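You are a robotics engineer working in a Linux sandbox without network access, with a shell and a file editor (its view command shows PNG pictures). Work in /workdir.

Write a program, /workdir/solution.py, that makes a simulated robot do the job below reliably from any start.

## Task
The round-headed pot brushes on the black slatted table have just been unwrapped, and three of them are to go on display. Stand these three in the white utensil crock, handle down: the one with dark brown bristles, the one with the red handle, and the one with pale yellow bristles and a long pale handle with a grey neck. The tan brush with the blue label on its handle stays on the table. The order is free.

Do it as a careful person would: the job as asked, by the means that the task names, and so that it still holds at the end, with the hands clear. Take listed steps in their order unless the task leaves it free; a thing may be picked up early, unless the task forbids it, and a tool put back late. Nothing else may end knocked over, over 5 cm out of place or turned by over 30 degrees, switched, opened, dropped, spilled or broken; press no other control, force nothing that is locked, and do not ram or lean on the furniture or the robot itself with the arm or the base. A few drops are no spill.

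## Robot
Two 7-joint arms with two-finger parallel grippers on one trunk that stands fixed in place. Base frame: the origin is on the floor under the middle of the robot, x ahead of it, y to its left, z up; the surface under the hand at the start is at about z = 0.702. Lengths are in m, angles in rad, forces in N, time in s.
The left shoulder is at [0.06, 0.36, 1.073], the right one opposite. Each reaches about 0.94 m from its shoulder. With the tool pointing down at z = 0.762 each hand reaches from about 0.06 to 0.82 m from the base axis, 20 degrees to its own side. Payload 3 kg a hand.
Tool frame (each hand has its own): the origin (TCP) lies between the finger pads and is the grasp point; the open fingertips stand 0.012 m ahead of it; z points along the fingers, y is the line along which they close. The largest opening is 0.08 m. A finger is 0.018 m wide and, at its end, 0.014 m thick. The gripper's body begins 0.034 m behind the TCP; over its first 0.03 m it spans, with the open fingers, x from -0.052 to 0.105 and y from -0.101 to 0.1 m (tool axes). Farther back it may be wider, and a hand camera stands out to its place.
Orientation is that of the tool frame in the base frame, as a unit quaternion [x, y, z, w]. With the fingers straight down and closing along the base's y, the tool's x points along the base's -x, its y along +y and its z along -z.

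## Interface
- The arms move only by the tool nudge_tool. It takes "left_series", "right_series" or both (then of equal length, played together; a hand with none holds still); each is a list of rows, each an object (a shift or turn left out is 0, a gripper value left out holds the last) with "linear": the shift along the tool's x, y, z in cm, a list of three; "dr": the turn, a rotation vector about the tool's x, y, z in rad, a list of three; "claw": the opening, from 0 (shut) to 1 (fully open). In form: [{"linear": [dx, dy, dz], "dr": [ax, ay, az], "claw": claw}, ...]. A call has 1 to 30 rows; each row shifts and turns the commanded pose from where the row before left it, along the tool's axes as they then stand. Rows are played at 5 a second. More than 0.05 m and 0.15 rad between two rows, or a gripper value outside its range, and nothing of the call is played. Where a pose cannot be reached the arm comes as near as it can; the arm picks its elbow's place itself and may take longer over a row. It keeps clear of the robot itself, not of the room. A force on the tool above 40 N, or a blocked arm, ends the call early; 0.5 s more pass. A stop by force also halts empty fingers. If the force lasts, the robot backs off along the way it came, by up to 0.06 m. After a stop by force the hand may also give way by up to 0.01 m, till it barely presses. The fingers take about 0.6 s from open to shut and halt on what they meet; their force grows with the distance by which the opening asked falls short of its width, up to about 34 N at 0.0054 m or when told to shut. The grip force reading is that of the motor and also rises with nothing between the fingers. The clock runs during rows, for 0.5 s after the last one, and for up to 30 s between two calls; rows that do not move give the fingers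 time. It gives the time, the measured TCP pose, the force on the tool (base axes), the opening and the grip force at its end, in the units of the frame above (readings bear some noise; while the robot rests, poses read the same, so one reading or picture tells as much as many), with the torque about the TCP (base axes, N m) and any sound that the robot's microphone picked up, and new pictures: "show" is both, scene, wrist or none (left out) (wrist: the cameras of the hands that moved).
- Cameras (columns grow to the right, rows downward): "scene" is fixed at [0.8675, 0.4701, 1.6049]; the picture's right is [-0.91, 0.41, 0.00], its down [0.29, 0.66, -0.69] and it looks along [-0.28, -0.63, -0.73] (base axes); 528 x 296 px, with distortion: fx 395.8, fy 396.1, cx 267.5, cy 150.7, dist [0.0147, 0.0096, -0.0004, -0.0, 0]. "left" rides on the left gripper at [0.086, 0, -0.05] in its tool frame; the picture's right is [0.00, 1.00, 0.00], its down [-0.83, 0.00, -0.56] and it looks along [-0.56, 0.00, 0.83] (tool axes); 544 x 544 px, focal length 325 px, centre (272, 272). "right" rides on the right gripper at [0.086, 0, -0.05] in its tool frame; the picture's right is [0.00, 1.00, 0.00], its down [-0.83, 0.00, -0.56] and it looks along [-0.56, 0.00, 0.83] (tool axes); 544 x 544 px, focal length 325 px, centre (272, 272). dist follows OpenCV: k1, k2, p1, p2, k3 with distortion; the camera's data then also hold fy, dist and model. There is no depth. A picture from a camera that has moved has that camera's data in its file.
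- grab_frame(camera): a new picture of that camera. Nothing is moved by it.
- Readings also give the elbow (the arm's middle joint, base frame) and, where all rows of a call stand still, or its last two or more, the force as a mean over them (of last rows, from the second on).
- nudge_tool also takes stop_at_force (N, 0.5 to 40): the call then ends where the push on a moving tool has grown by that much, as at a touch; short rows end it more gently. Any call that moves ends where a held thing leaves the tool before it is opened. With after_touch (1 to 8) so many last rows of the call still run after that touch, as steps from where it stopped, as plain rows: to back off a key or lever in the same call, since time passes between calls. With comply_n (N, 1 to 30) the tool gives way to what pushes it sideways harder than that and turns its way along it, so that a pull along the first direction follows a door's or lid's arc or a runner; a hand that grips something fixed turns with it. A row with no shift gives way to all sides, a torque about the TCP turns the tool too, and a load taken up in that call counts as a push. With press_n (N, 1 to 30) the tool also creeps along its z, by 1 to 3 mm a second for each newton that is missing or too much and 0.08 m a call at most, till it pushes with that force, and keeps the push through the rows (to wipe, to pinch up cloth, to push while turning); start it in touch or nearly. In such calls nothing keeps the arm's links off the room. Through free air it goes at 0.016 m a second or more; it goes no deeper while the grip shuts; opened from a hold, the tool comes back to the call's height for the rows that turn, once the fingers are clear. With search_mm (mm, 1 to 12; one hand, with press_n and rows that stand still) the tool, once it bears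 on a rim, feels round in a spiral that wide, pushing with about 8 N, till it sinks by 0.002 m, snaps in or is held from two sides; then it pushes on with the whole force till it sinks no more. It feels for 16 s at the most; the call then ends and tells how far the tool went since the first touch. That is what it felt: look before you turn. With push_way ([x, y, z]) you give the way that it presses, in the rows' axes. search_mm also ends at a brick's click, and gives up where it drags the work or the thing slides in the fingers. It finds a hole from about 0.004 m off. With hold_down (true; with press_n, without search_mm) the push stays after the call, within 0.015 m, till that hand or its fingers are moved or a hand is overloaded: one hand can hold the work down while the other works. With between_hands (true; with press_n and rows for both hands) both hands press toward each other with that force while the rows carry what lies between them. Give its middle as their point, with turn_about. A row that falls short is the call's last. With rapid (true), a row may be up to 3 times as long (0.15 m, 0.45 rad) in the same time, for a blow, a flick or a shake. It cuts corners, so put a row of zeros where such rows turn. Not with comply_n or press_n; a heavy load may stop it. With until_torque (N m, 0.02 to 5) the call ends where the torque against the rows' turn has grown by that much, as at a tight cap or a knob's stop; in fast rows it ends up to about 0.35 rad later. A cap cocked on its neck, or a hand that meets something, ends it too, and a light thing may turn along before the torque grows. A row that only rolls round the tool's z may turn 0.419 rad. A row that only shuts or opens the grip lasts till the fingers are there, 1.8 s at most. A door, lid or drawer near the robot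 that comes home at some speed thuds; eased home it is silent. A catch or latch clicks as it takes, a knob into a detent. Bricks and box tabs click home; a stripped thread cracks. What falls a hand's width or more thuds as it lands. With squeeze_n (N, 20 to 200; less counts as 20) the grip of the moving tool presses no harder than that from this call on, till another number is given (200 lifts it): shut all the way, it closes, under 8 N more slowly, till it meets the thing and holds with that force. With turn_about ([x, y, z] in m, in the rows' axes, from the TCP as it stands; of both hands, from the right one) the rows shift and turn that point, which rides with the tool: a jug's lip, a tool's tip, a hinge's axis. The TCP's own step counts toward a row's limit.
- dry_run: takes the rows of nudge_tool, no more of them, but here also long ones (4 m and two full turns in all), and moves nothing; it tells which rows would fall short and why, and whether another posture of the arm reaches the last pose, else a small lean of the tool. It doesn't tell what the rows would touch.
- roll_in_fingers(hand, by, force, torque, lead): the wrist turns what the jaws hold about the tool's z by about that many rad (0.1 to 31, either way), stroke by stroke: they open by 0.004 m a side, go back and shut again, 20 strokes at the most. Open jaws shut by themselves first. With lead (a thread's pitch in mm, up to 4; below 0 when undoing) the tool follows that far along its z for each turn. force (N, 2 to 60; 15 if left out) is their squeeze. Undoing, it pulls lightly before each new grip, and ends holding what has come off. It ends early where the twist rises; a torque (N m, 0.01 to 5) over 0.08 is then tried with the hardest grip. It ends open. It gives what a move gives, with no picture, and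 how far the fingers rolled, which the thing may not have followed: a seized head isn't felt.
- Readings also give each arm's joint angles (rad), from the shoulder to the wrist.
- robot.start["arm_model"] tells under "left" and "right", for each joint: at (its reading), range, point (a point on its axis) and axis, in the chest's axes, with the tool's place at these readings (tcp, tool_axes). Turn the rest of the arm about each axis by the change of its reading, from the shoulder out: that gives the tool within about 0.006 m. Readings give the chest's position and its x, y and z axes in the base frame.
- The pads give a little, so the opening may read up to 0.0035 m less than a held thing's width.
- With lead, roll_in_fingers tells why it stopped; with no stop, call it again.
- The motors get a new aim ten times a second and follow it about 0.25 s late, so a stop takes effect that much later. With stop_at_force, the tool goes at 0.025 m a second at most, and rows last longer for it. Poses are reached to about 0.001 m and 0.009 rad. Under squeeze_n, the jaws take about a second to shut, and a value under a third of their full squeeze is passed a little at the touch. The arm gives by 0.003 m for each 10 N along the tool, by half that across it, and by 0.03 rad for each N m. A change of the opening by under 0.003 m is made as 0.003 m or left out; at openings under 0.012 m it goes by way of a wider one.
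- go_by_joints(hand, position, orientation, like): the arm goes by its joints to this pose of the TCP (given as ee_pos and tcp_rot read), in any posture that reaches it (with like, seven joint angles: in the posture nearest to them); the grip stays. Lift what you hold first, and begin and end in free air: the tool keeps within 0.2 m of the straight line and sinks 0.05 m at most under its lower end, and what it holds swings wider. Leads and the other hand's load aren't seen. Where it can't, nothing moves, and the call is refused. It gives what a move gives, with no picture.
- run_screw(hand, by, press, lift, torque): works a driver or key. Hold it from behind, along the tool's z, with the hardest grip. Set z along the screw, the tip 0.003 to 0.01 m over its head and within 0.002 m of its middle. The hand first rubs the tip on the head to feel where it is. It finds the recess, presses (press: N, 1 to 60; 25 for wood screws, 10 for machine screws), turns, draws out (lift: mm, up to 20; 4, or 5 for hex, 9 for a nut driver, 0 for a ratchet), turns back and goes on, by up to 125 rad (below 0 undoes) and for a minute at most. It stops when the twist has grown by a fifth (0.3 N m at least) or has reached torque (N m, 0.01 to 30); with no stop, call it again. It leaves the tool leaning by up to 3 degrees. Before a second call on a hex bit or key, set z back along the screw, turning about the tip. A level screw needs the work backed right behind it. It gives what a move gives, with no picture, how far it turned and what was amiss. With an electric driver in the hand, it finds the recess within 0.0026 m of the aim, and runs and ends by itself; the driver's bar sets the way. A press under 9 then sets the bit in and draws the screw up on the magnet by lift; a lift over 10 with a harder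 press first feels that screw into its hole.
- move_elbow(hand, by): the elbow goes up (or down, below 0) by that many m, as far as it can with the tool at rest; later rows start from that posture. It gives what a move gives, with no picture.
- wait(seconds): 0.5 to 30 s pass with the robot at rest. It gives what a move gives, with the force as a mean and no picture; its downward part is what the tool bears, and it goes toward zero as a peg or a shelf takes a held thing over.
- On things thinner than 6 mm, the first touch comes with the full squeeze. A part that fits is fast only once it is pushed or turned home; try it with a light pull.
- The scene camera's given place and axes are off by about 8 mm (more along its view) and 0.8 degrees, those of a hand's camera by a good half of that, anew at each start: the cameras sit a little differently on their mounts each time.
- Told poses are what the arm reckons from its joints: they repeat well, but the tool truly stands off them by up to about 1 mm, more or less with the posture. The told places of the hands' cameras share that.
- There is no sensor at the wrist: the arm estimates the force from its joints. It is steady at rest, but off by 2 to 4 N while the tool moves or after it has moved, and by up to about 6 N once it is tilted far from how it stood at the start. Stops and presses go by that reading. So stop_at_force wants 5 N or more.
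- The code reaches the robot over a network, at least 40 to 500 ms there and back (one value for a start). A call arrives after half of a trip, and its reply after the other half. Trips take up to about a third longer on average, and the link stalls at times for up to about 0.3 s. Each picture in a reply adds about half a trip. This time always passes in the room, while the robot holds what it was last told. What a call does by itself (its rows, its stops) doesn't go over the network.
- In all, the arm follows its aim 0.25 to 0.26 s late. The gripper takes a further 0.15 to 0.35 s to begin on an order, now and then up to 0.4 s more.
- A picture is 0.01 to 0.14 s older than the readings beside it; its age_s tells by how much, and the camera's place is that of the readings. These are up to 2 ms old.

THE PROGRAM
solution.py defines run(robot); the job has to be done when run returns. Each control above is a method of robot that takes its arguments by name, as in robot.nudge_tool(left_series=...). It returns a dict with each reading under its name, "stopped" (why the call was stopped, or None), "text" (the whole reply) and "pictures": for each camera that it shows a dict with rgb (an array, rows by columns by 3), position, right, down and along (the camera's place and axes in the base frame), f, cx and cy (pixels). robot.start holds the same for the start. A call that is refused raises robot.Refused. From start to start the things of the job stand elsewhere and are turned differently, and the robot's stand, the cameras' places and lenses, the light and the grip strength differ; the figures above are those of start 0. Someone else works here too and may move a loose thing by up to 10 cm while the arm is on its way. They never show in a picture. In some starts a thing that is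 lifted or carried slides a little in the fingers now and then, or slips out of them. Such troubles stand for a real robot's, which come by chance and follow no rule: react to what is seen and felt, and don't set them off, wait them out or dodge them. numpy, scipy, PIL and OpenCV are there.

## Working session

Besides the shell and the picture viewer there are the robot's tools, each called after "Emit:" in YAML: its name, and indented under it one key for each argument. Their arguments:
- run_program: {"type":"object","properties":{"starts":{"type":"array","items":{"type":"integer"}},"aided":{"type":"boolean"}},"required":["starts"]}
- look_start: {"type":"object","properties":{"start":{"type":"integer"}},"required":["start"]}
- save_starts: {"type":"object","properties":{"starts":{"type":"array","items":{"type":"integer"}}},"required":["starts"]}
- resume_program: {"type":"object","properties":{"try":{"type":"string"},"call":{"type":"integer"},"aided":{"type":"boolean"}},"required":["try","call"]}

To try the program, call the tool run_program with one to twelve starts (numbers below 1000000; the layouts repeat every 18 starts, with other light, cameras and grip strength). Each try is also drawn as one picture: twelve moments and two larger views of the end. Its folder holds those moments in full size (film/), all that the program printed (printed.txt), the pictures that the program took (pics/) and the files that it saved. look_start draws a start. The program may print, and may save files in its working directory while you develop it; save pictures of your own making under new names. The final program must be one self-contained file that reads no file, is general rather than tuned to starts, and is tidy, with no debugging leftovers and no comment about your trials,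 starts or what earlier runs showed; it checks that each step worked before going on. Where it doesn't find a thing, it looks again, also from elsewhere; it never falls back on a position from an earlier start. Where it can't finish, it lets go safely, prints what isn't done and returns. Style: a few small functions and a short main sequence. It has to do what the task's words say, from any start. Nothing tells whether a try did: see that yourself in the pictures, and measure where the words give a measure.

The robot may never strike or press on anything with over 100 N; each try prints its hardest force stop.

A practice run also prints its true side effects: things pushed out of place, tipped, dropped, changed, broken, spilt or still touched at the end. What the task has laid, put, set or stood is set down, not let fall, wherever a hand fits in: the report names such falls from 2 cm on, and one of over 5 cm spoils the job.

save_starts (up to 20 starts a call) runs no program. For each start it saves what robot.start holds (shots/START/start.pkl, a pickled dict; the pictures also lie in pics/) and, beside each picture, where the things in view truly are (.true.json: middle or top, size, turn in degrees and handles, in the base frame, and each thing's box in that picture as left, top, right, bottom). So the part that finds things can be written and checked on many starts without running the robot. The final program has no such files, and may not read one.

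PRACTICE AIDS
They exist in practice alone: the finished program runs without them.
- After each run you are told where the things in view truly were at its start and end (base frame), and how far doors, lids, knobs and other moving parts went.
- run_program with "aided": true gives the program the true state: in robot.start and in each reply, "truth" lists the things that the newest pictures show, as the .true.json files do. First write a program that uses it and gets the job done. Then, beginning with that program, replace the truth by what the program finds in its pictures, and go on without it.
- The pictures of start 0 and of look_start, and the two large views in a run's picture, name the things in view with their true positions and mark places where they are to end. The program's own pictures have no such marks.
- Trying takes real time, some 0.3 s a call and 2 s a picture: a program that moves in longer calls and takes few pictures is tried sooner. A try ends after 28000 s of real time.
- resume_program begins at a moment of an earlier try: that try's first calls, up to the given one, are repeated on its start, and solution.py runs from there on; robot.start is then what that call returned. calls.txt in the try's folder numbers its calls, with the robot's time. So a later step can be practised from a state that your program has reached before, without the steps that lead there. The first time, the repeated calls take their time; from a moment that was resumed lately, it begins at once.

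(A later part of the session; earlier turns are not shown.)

View /workdir/tmp/m.png

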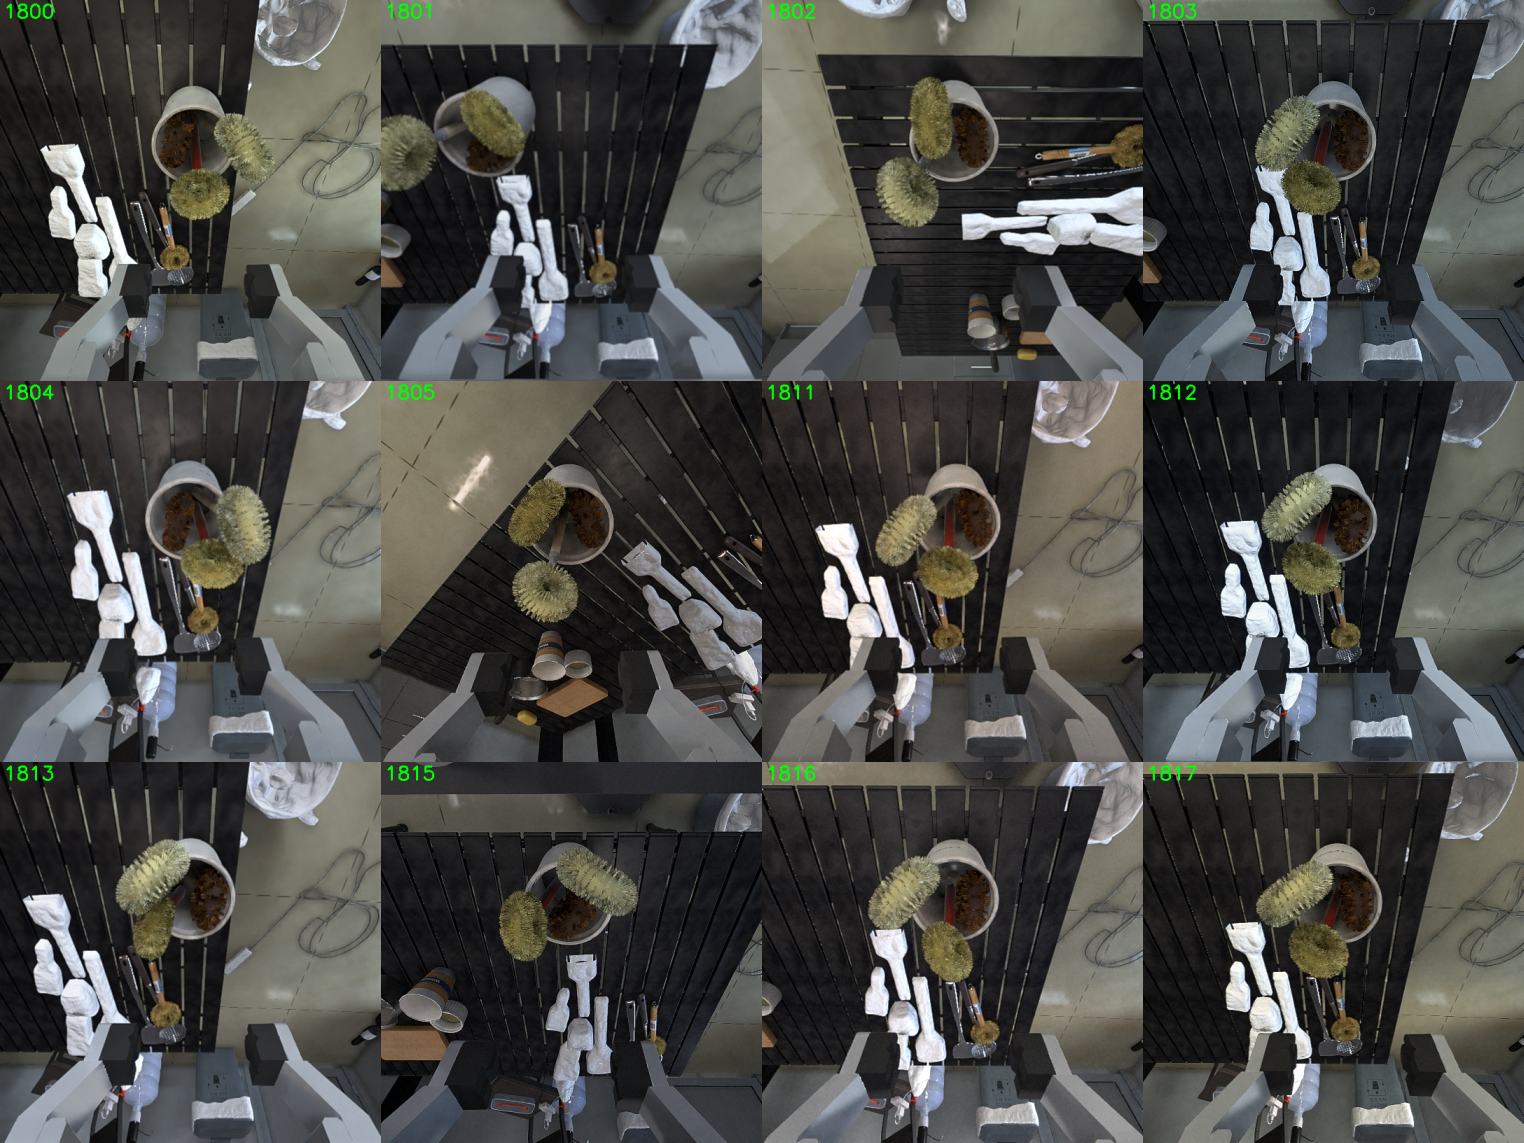

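View /workdir/runs/017_start1812/film.png

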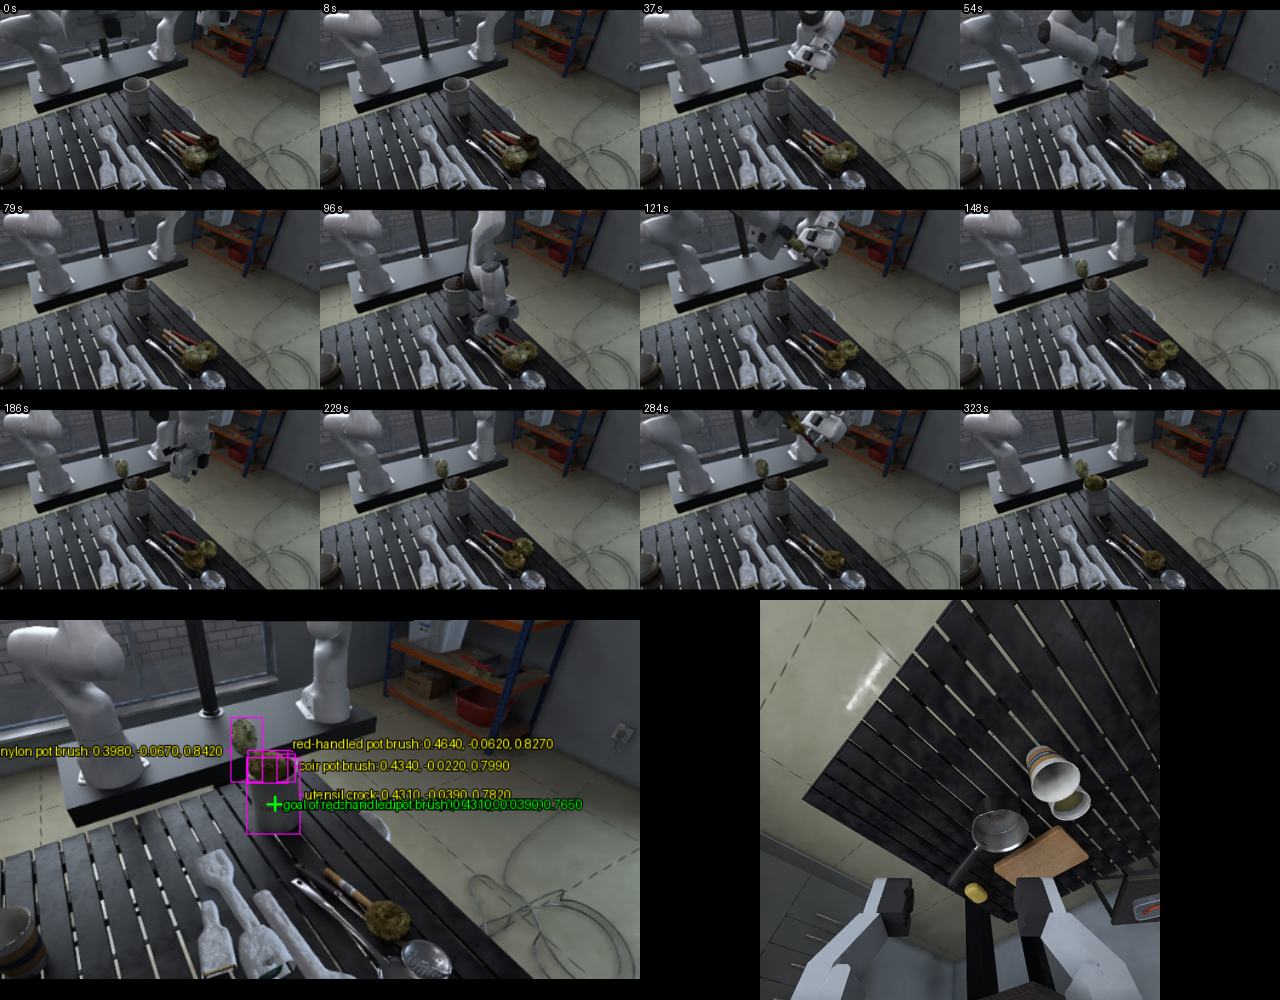

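Emit:
run_program:
  starts: [36006,48607,59408,70209,81010,91814,108001,216002,324004,432005,540000,648017]

```text
start 36006: the program ran to its end; ended at 279 s after 120 calls; force stops 0; side effects: none; picture: runs/018_start36006/film.png
truly, at the start (base frame, m): coir pot brush middle [0.777, 0.021, 0.746], turned 16.0 degrees; utensil crock middle [0.343, -0.08, 0.782], turned 113.0 degrees; nylon pot brush middle [0.748, -0.052, 0.739], turned 4.0 degrees; red-handled pot brush middle [0.756, 0.001, 0.716], turned 21.0 degrees
truly, at the end (base frame, m): coir pot brush middle [0.348, -0.063, 0.799], turned 85.0 degrees; utensil crock middle [0.343, -0.08, 0.782], turned 113.0 degrees; nylon pot brush middle [0.358, -0.12, 0.842], turned -67.0 degrees; red-handled pot brush middle [0.305, -0.086, 0.826], turned -165.0 degrees
All three brushes stand in the crock.

start 48607: the program ran to its end; ended at 254 s after 123 calls; force stops 0; side effects: none; picture: runs/018_start48607/film.png
truly, at the start (base frame, m): coir pot brush middle [0.777, 0.071, 0.746], turned 16.0 degrees; utensil crock middle [0.367, -0.292, 0.782], turned -174.0 degrees; nylon pot brush middle [0.748, -0.002, 0.739], turned 4.0 degrees; red-handled pot brush middle [0.756, 0.051, 0.716], turned 21.0 degrees
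truly, at the end (base frame, m): coir pot brush middle [0.382, -0.288, 0.799], turned 17.0 degrees; utensil crock middle [0.367, -0.292, 0.782], turned -174.0 degrees; nylon pot brush middle [0.337, -0.26, 0.843], turned 133.0 degrees; red-handled pot brush middle [0.367, -0.331, 0.827], turned -97.0 degrees
All three brushes stand in the crock.

start 59408: the program ran to its end; ended at 246 s after 120 calls; force stops 0; side effects: none; picture: runs/018_start59408/film.png
truly, at the start (base frame, m): coir pot brush middle [0.827, -0.029, 0.746], turned 16.0 degrees; utensil crock middle [0.393, -0.106, 0.782], turned -173.0 degrees; nylon pot brush middle [0.798, -0.102, 0.739], turned 4.0 degrees; red-handled pot brush middle [0.806, -0.049, 0.716], turned 21.0 degrees; sauce ladle sleeve middle [0.649, -0.335, 0.709]; flat brush sleeve middle [0.728, -0.4, 0.71]
truly, at the end (base frame, m): coir pot brush middle [0.388, -0.122, 0.799], turned -99.0 degrees; utensil crock middle [0.393, -0.106, 0.782], turned -173.0 degrees; nylon pot brush middle [0.379, -0.065, 0.843], turned 110.0 degrees; red-handled pot brush middle [0.431, -0.101, 0.826], turned 7.0 degrees
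All three brushes stand in the crock.

start 70209: the program ran to its end; ended at 329 s after 144 calls; force stops 0; side effects: none; picture: runs/018_start70209/film.png
truly, at the start (base frame, m): coir pot brush middle [0.827, 0.021, 0.746], turned 16.0 degrees; utensil crock middle [0.378, -0.221, 0.782], turned 141.0 degrees; nylon pot brush middle [0.798, -0.052, 0.739], turned 4.0 degrees; red-handled pot brush middle [0.806, 0.001, 0.716], turned 21.0 degrees; sauce ladle sleeve middle [0.649, -0.285, 0.709]
truly, at the end (base frame, m): coir pot brush middle [0.383, -0.239, 0.799], turned -77.0 degrees; utensil crock middle [0.378, -0.221, 0.782], turned 141.0 degrees; nylon pot brush middle [0.407, -0.189, 0.842], turned 48.0 degrees; red-handled pot brush middle [0.343, -0.205, 0.827], turned 151.0 degrees
Setback with the red-handled brush: it slipped out of the fingers.
All three brushes stand in the crock.

start 81010: the program ran to its end; ended at 329 s after 160 calls; force stops 0; side effects: none; picture: runs/018_start81010/film.png
truly, at the start (base frame, m): coir pot brush middle [0.777, 0.071, 0.746], turned 16.0 degrees; utensil crock middle [0.316, -0.114, 0.782], turned 147.0 degrees; nylon pot brush middle [0.748, -0.002, 0.739], turned 4.0 degrees; red-handled pot brush middle [0.756, 0.051, 0.716], turned 21.0 degrees; laundry brush middle [0.775, -0.239, 0.738], turned 5.0 degrees; sauce ladle sleeve middle [0.599, -0.235, 0.709]; flat brush sleeve middle [0.678, -0.3, 0.71]; laundry brush sleeve middle [0.772, -0.239, 0.718]
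truly, at the end (base frame, m): coir pot brush middle [0.325, -0.1, 0.799], turned 47.0 degrees; utensil crock middle [0.316, -0.114, 0.782], turned 147.0 degrees; nylon pot brush middle [0.322, -0.156, 0.842], turned -75.0 degrees; red-handled pot brush middle [0.277, -0.107, 0.827], turned 163.0 degrees
Setback with the pale yellow brush: it slipped out of the fingers.
Setback with the red-handled brush: it slipped out of the fingers.
All three brushes stand in the crock.

start 91814: the program ran to its end; ended at 359 s after 161 calls; force stops 0; side effects: none; picture: runs/018_start91814/film.png
truly, at the start (base frame, m): coir pot brush middle [0.827, 0.021, 0.746], turned 16.0 degrees; utensil crock middle [0.342, -0.223, 0.782], turned 87.0 degrees; nylon pot brush middle [0.798, -0.052, 0.739], turned 4.0 degrees; red-handled pot brush middle [0.806, 0.001, 0.716], turned 21.0 degrees
truly, at the end (base frame, m): coir pot brush middle [0.344, -0.24, 0.799], turned -75.0 degrees; utensil crock middle [0.342, -0.223, 0.782], turned 87.0 degrees; nylon pot brush middle [0.363, -0.185, 0.842], turned 60.0 degrees; red-handled pot brush middle [0.307, -0.205, 0.827], turned 151.0 degrees
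Setback with the dark brown brush: it slipped out of the fingers.
Setback with the dark brown brush: it slipped out of the fingers.
All three brushes stand in the crock.

start 108001: the program ran to its end; ended at 274 s after 122 calls; force stops 0; side effects: none; picture: runs/018_start108001/film.png
truly, at the start (base frame, m): coir pot brush middle [0.827, 0.021, 0.746], turned 16.0 degrees; utensil crock middle [0.38, -0.284, 0.782], turned 86.0 degrees; nylon pot brush middle [0.798, -0.052, 0.739], turned 4.0 degrees; red-handled pot brush middle [0.806, 0.001, 0.716], turned 21.0 degrees; sauce ladle sleeve middle [0.649, -0.285, 0.709]
truly, at the end (base frame, m): coir pot brush middle [0.396, -0.279, 0.799], turned 9.0 degrees; utensil crock middle [0.38, -0.284, 0.782], turned 86.0 degrees; nylon pot brush middle [0.376, -0.327, 0.842], turned -96.0 degrees; red-handled pot brush middle [0.348, -0.262, 0.827], turned 137.0 degrees
All three brushes stand in the crock.

start 216002: the program ran to its end; ended at 266 s after 120 calls; force stops 0; side effects: none; picture: runs/018_start216002/film.png
truly, at the start (base frame, m): coir pot brush middle [0.679, 0.127, 0.746], turned 106.0 degrees; utensil crock middle [0.693, -0.19, 0.782], turned -43.0 degrees; nylon pot brush middle [0.752, 0.098, 0.739], turned 94.0 degrees; red-handled pot brush middle [0.699, 0.106, 0.716], turned 111.0 degrees
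truly, at the end (base frame, m): coir pot brush middle [0.696, -0.174, 0.799], turned 80.0 degrees; utensil crock middle [0.693, -0.19, 0.782], turned -43.0 degrees; nylon pot brush middle [0.723, -0.221, 0.842], turned -31.0 degrees; red-handled pot brush middle [0.656, -0.202, 0.827], turned -155.0 degrees
All three brushes stand in the crock.

start 324004: the program ran to its end; ended at 288 s after 122 calls; force stops 0; side effects: none; picture: runs/018_start324004/film.png
truly, at the start (base frame, m): coir pot brush middle [0.827, 0.021, 0.746], turned 16.0 degrees; utensil crock middle [0.541, -0.09, 0.782], turned -141.0 degrees; nylon pot brush middle [0.798, -0.052, 0.739], turned 4.0 degrees; red-handled pot brush middle [0.806, 0.001, 0.716], turned 21.0 degrees
truly, at the end (base frame, m): coir pot brush middle [0.537, -0.073, 0.799], turned 104.0 degrees; utensil crock middle [0.541, -0.09, 0.782], turned -141.0 degrees; nylon pot brush middle [0.513, -0.123, 0.843], turned -134.0 degrees; red-handled pot brush middle [0.576, -0.105, 0.827], turned -18.0 degrees
All three brushes stand in the crock.

start 432005: the program ran to its end; ended at 250 s after 121 calls; force stops 0; side effects: none; picture: runs/018_start432005/film.png
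truly, at the start (base frame, m): coir pot brush middle [0.64, 0.6, 0.746], turned 61.0 degrees; utensil crock middle [0.532, 0.028, 0.782], turned 66.0 degrees; nylon pot brush middle [0.672, 0.528, 0.739], turned 49.0 degrees; red-handled pot brush middle [0.64, 0.571, 0.716], turned 66.0 degrees
truly, at the end (base frame, m): coir pot brush middle [0.528, 0.045, 0.799], turned 109.0 degrees; utensil crock middle [0.532, 0.028, 0.782], turned 66.0 degrees; nylon pot brush middle [0.568, 0.005, 0.842], turned -33.0 degrees; red-handled pot brush middle [0.502, 0.003, 0.826], turned -135.0 degrees
All three brushes stand in the crock.

start 540000: the program ran to its end; ended at 242 s after 120 calls; force stops 0; side effects: none; picture: runs/018_start540000/film.png
truly, at the start (base frame, m): coir pot brush middle [0.827, -0.029, 0.746], turned 16.0 degrees; utensil crock middle [0.476, -0.051, 0.782], turned -22.0 degrees; nylon pot brush middle [0.798, -0.102, 0.739], turned 4.0 degrees; red-handled pot brush middle [0.806, -0.049, 0.716], turned 21.0 degrees; sauce ladle sleeve middle [0.649, -0.335, 0.709]
truly, at the end (base frame, m): coir pot brush middle [0.472, -0.067, 0.799], turned -104.0 degrees; utensil crock middle [0.476, -0.051, 0.782], turned -22.0 degrees; nylon pot brush middle [0.454, -0.014, 0.842], turned 122.0 degrees; red-handled pot brush middle [0.513, -0.042, 0.827], turned 5.0 degrees
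All three brushes stand in the crock.

start 648017: the program ran to its end; ended at 264 s after 121 calls; force stops 0; side effects: none; picture: runs/018_start648017/film.png
truly, at the start (base frame, m): coir pot brush middle [0.827, -0.029, 0.746], turned 16.0 degrees; utensil crock middle [0.432, -0.133, 0.782], turned -77.0 degrees; nylon pot brush middle [0.798, -0.102, 0.739], turned 4.0 degrees; red-handled pot brush middle [0.806, -0.049, 0.716], turned 21.0 degrees; sauce ladle sleeve middle [0.649, -0.335, 0.709]; flat brush sleeve middle [0.728, -0.4, 0.71]; laundry brush middle [0.825, -0.339, 0.738], turned 5.0 degrees; laundry brush sleeve middle [0.822, -0.339, 0.718]
truly, at the end (base frame, m): coir pot brush middle [0.433, -0.117, 0.799], turned 89.0 degrees; utensil crock middle [0.432, -0.133, 0.782], turned -77.0 degrees; nylon pot brush middle [0.405, -0.167, 0.842], turned -126.0 degrees; red-handled pot brush middle [0.471, -0.139, 0.827], turned -12.0 degrees
All three brushes stand in the crock.
```

```bash
cd /workdir && python3 - <<'E'
import cv2,glob,numpy as np
ims=[]
for d in sorted(glob.glob('/workdir/runs/018_*')):
    f=[f for f in sorted(glob.glob(d+'/pics/*.png')) if 'scene' not in f][-1]
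    im=cv2.imread(f);cv2.putText(im,d.split('start')[1],(5,25),0,.9,(0,255,0),2);ims.append(cv2.resize(im,None,fx=.7,fy=.7,interpolation=cv2.INTER_AREA))
cv2.imwrite('/workdir/tmp/m.png',np.vstack([np.hstack(ims[i:i+4]) for i in (0,4,8)]))
E
for s in 70209 81010 91814; do echo == $s; awk '{printf "%s:%s ", $1, substr($4,1,2)}' runs/018_start$s/calls.txt; echo; done; cmp solution.py runs/018_start70209/solution.py && echo same; grep -n "open(\|pickle\|truth\|start [0-9]" solution.py
```

```text
== 70209
1:gr 2:go 3:go 4:gr 5:gr 6:go 7:gr 8:go 9:nu 10:go 11:gr 12:go 13:gr 14:go 15:nu 16:gr 17:nu 18:nu 19:nu 20:nu 21:go 22:nu 23:go 24:gr 25:nu 26:gr 27:nu 28:nu 29:nu 30:nu 31:nu 32:go 33:go 34:gr 35:nu 36:gr 37:nu 38:nu 39:nu 40:nu 41:go 42:gr 43:gr 44:go 45:go 46:gr 47:nu 48:go 49:gr 50:go 51:gr 52:go 53:nu 54:gr 55:nu 56:nu 57:nu 58:nu 59:go 60:nu 61:go 62:gr 63:nu 64:gr 65:nu 66:nu 67:nu 68:nu 69:nu 70:go 71:go 72:gr 73:nu 74:gr 75:nu 76:nu 77:nu 78:nu 79:go 80:gr 81:gr 82:go 83:go 84:gr 85:go 86:nu 87:nu 88:gr 89:go 90:gr 91:go 92:nu 93:gr 94:nu 95:nu 96:nu 97:nu 98:nu 99:nu 100:go 101:go 102:gr 103:go 104:go 105:gr 106:go 107:nu 108:go 109:gr 110:go 111:gr 112:go 113:nu 114:gr 115:nu 116:nu 117:nu 118:nu 119:go 120:nu 121:go 122:gr 123:nu 124:gr 125:nu 126:nu 127:nu 128:nu 129:nu 130:go 131:go 132:gr 133:nu 134:gr 135:nu 136:nu 137:nu 138:nu 139:go 140:go 141:gr 142:nu 143:go 
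== 81010
1:gr 2:go 3:go 4:gr 5:gr 6:go 7:gr 8:nu 9:go 10:gr 11:go 12:gr 13:go 14:nu 15:gr 16:nu 17:nu 18:nu 19:nu 20:go 21:nu 22:go 23:gr 24:nu 25:gr 26:nu 27:nu 28:nu 29:nu 30:nu 31:go 32:go 33:gr 34:nu 35:gr 36:nu 37:nu 38:nu 39:nu 40:go 41:go 42:gr 43:gr 44:go 45:gr 46:go 47:nu 48:go 49:gr 50:go 51:gr 52:go 53:nu 54:gr 55:nu 56:nu 57:nu 58:nu 59:nu 60:nu 61:go 62:go 63:gr 64:go 65:gr 66:go 67:nu 68:go 69:gr 70:go 71:gr 72:go 73:nu 74:gr 75:nu 76:nu 77:nu 78:nu 79:go 80:nu 81:go 82:gr 83:nu 84:gr 85:nu 86:nu 87:nu 88:nu 89:nu 90:go 91:go 92:gr 93:nu 94:gr 95:nu 96:nu 97:nu 98:nu 99:go 100:gr 101:gr 102:go 103:gr 104:nu 105:go 106:gr 107:go 108:gr 109:go 110:nu 111:gr 112:nu 113:nu 114:nu 115:nu 116:nu 117:nu 118:go 119:go 120:gr 121:go 122:gr 123:nu 124:go 125:gr 126:go 127:gr 128:go 129:nu 130:gr 131:nu 132:nu 133:nu 134:nu 135:go 136:nu 137:go 138:gr 139:nu 140:gr 141:nu 142:nu 143:nu 144:nu 145:nu 146:go 147:go 148:gr 149:nu 150:gr 151:nu 152:nu 153:nu 154:nu 155:go 156:nu 157:gr 158:nu 159:go 
== 91814
1:gr 2:go 3:go 4:gr 5:gr 6:go 7:gr 8:go 9:nu 10:go 11:gr 12:go 13:gr 14:go 15:nu 16:gr 17:nu 18:nu 19:nu 20:nu 21:nu 22:go 23:go 24:gr 25:go 26:gr 27:go 28:nu 29:go 30:gr 31:go 32:gr 33:go 34:nu 35:gr 36:nu 37:nu 38:nu 39:nu 40:nu 41:nu 42:go 43:go 44:gr 45:go 46:gr 47:go 48:nu 49:go 50:gr 51:go 52:gr 53:go 54:nu 55:gr 56:nu 57:nu 58:nu 59:nu 60:go 61:nu 62:go 63:gr 64:nu 65:gr 66:nu 67:nu 68:nu 69:nu 70:nu 71:go 72:go 73:gr 74:nu 75:gr 76:nu 77:nu 78:nu 79:nu 80:go 81:gr 82:gr 83:go 84:go 85:gr 86:nu 87:go 88:gr 89:go 90:gr 91:go 92:nu 93:gr 94:nu 95:nu 96:nu 97:nu 98:go 99:nu 100:go 101:gr 102:nu 103:gr 104:nu 105:nu 106:nu 107:nu 108:nu 109:go 110:go 111:gr 112:nu 113:gr 114:nu 115:nu 116:nu 117:nu 118:go 119:gr 120:gr 121:go 122:go 123:gr 124:go 125:nu 126:go 127:gr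 128:go 129:gr 130:go 131:nu 132:gr 133:nu 134:nu 135:nu 136:nu 137:go 138:nu 139:go 140:gr 141:nu 142:gr 143:nu 144:nu 145:nu 146:nu 147:nu 148:go 149:go 150:gr 151:nu 152:gr 153:nu 154:nu 155:nu 156:nu 157:go 158:go 159:gr 160:nu 161:go 
same
```

View /workdir/tmp/m.png

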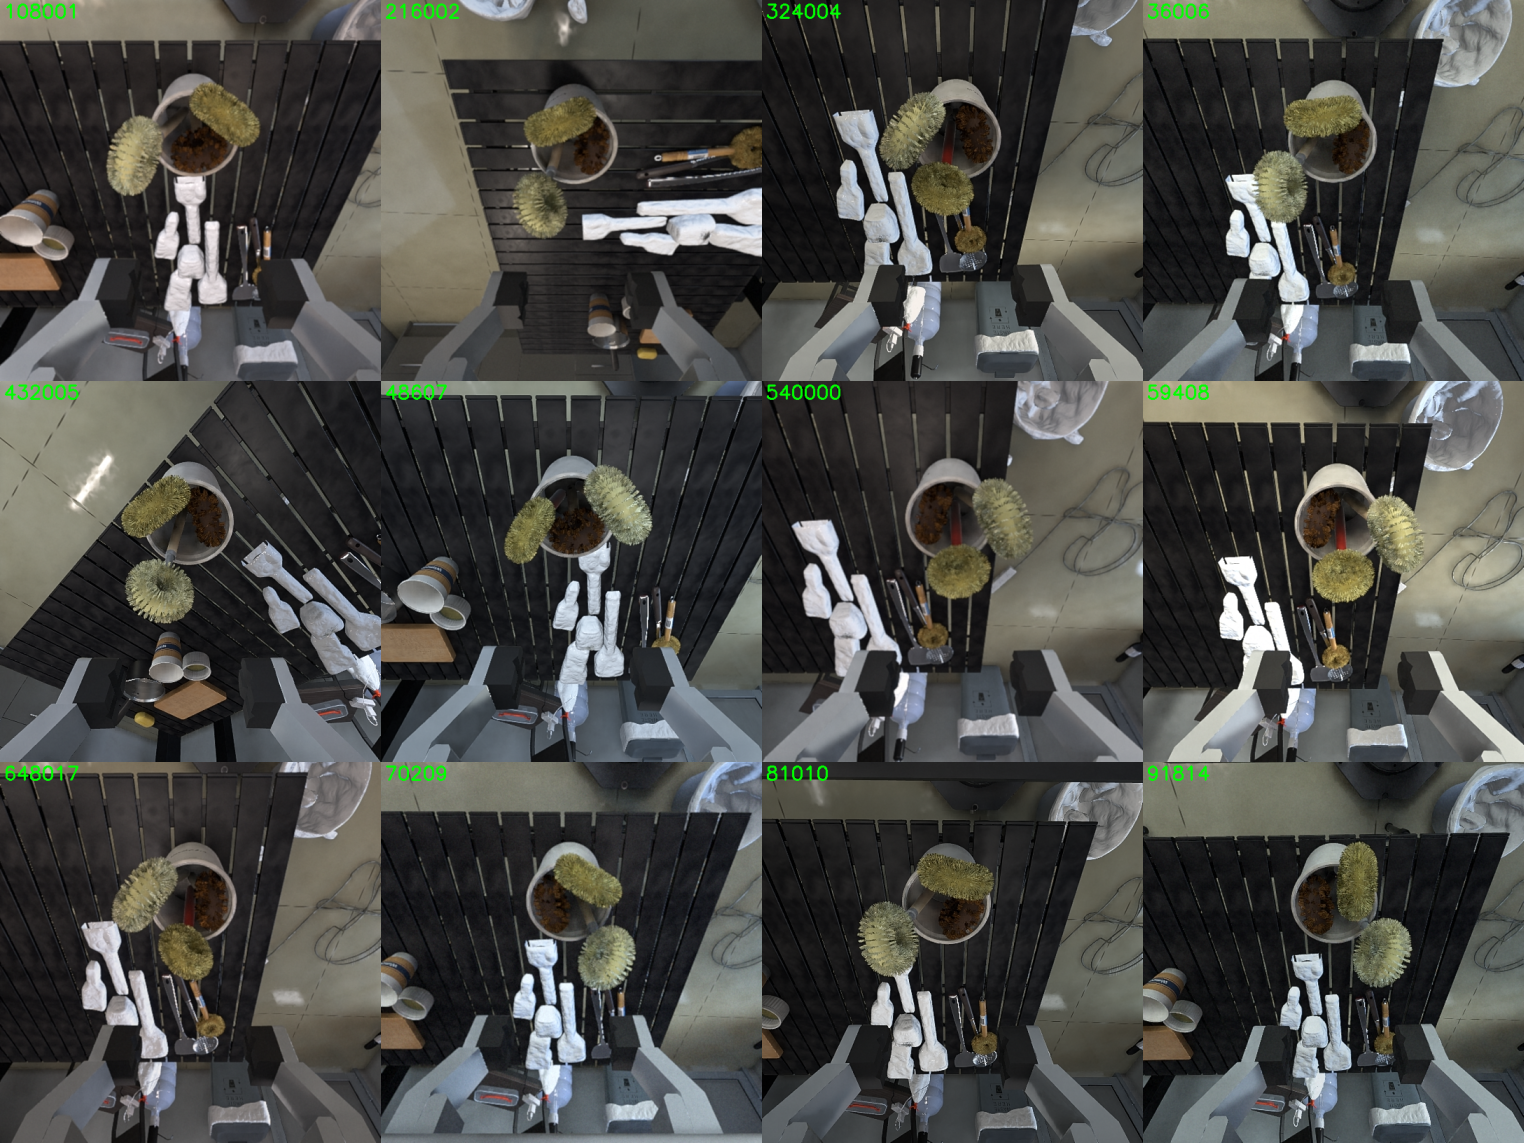

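View /workdir/runs/018_start91814/film.png

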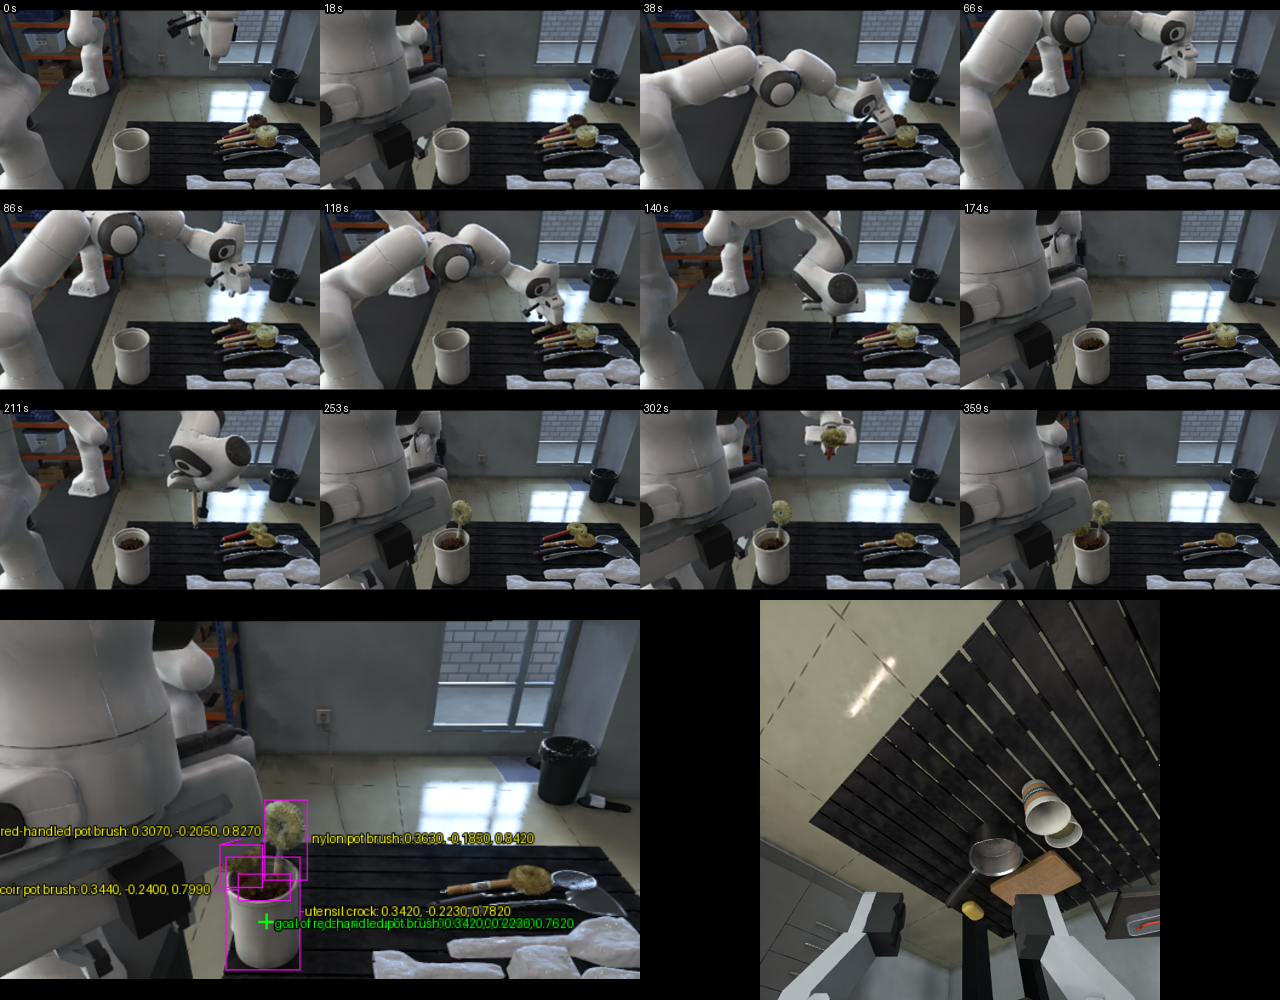

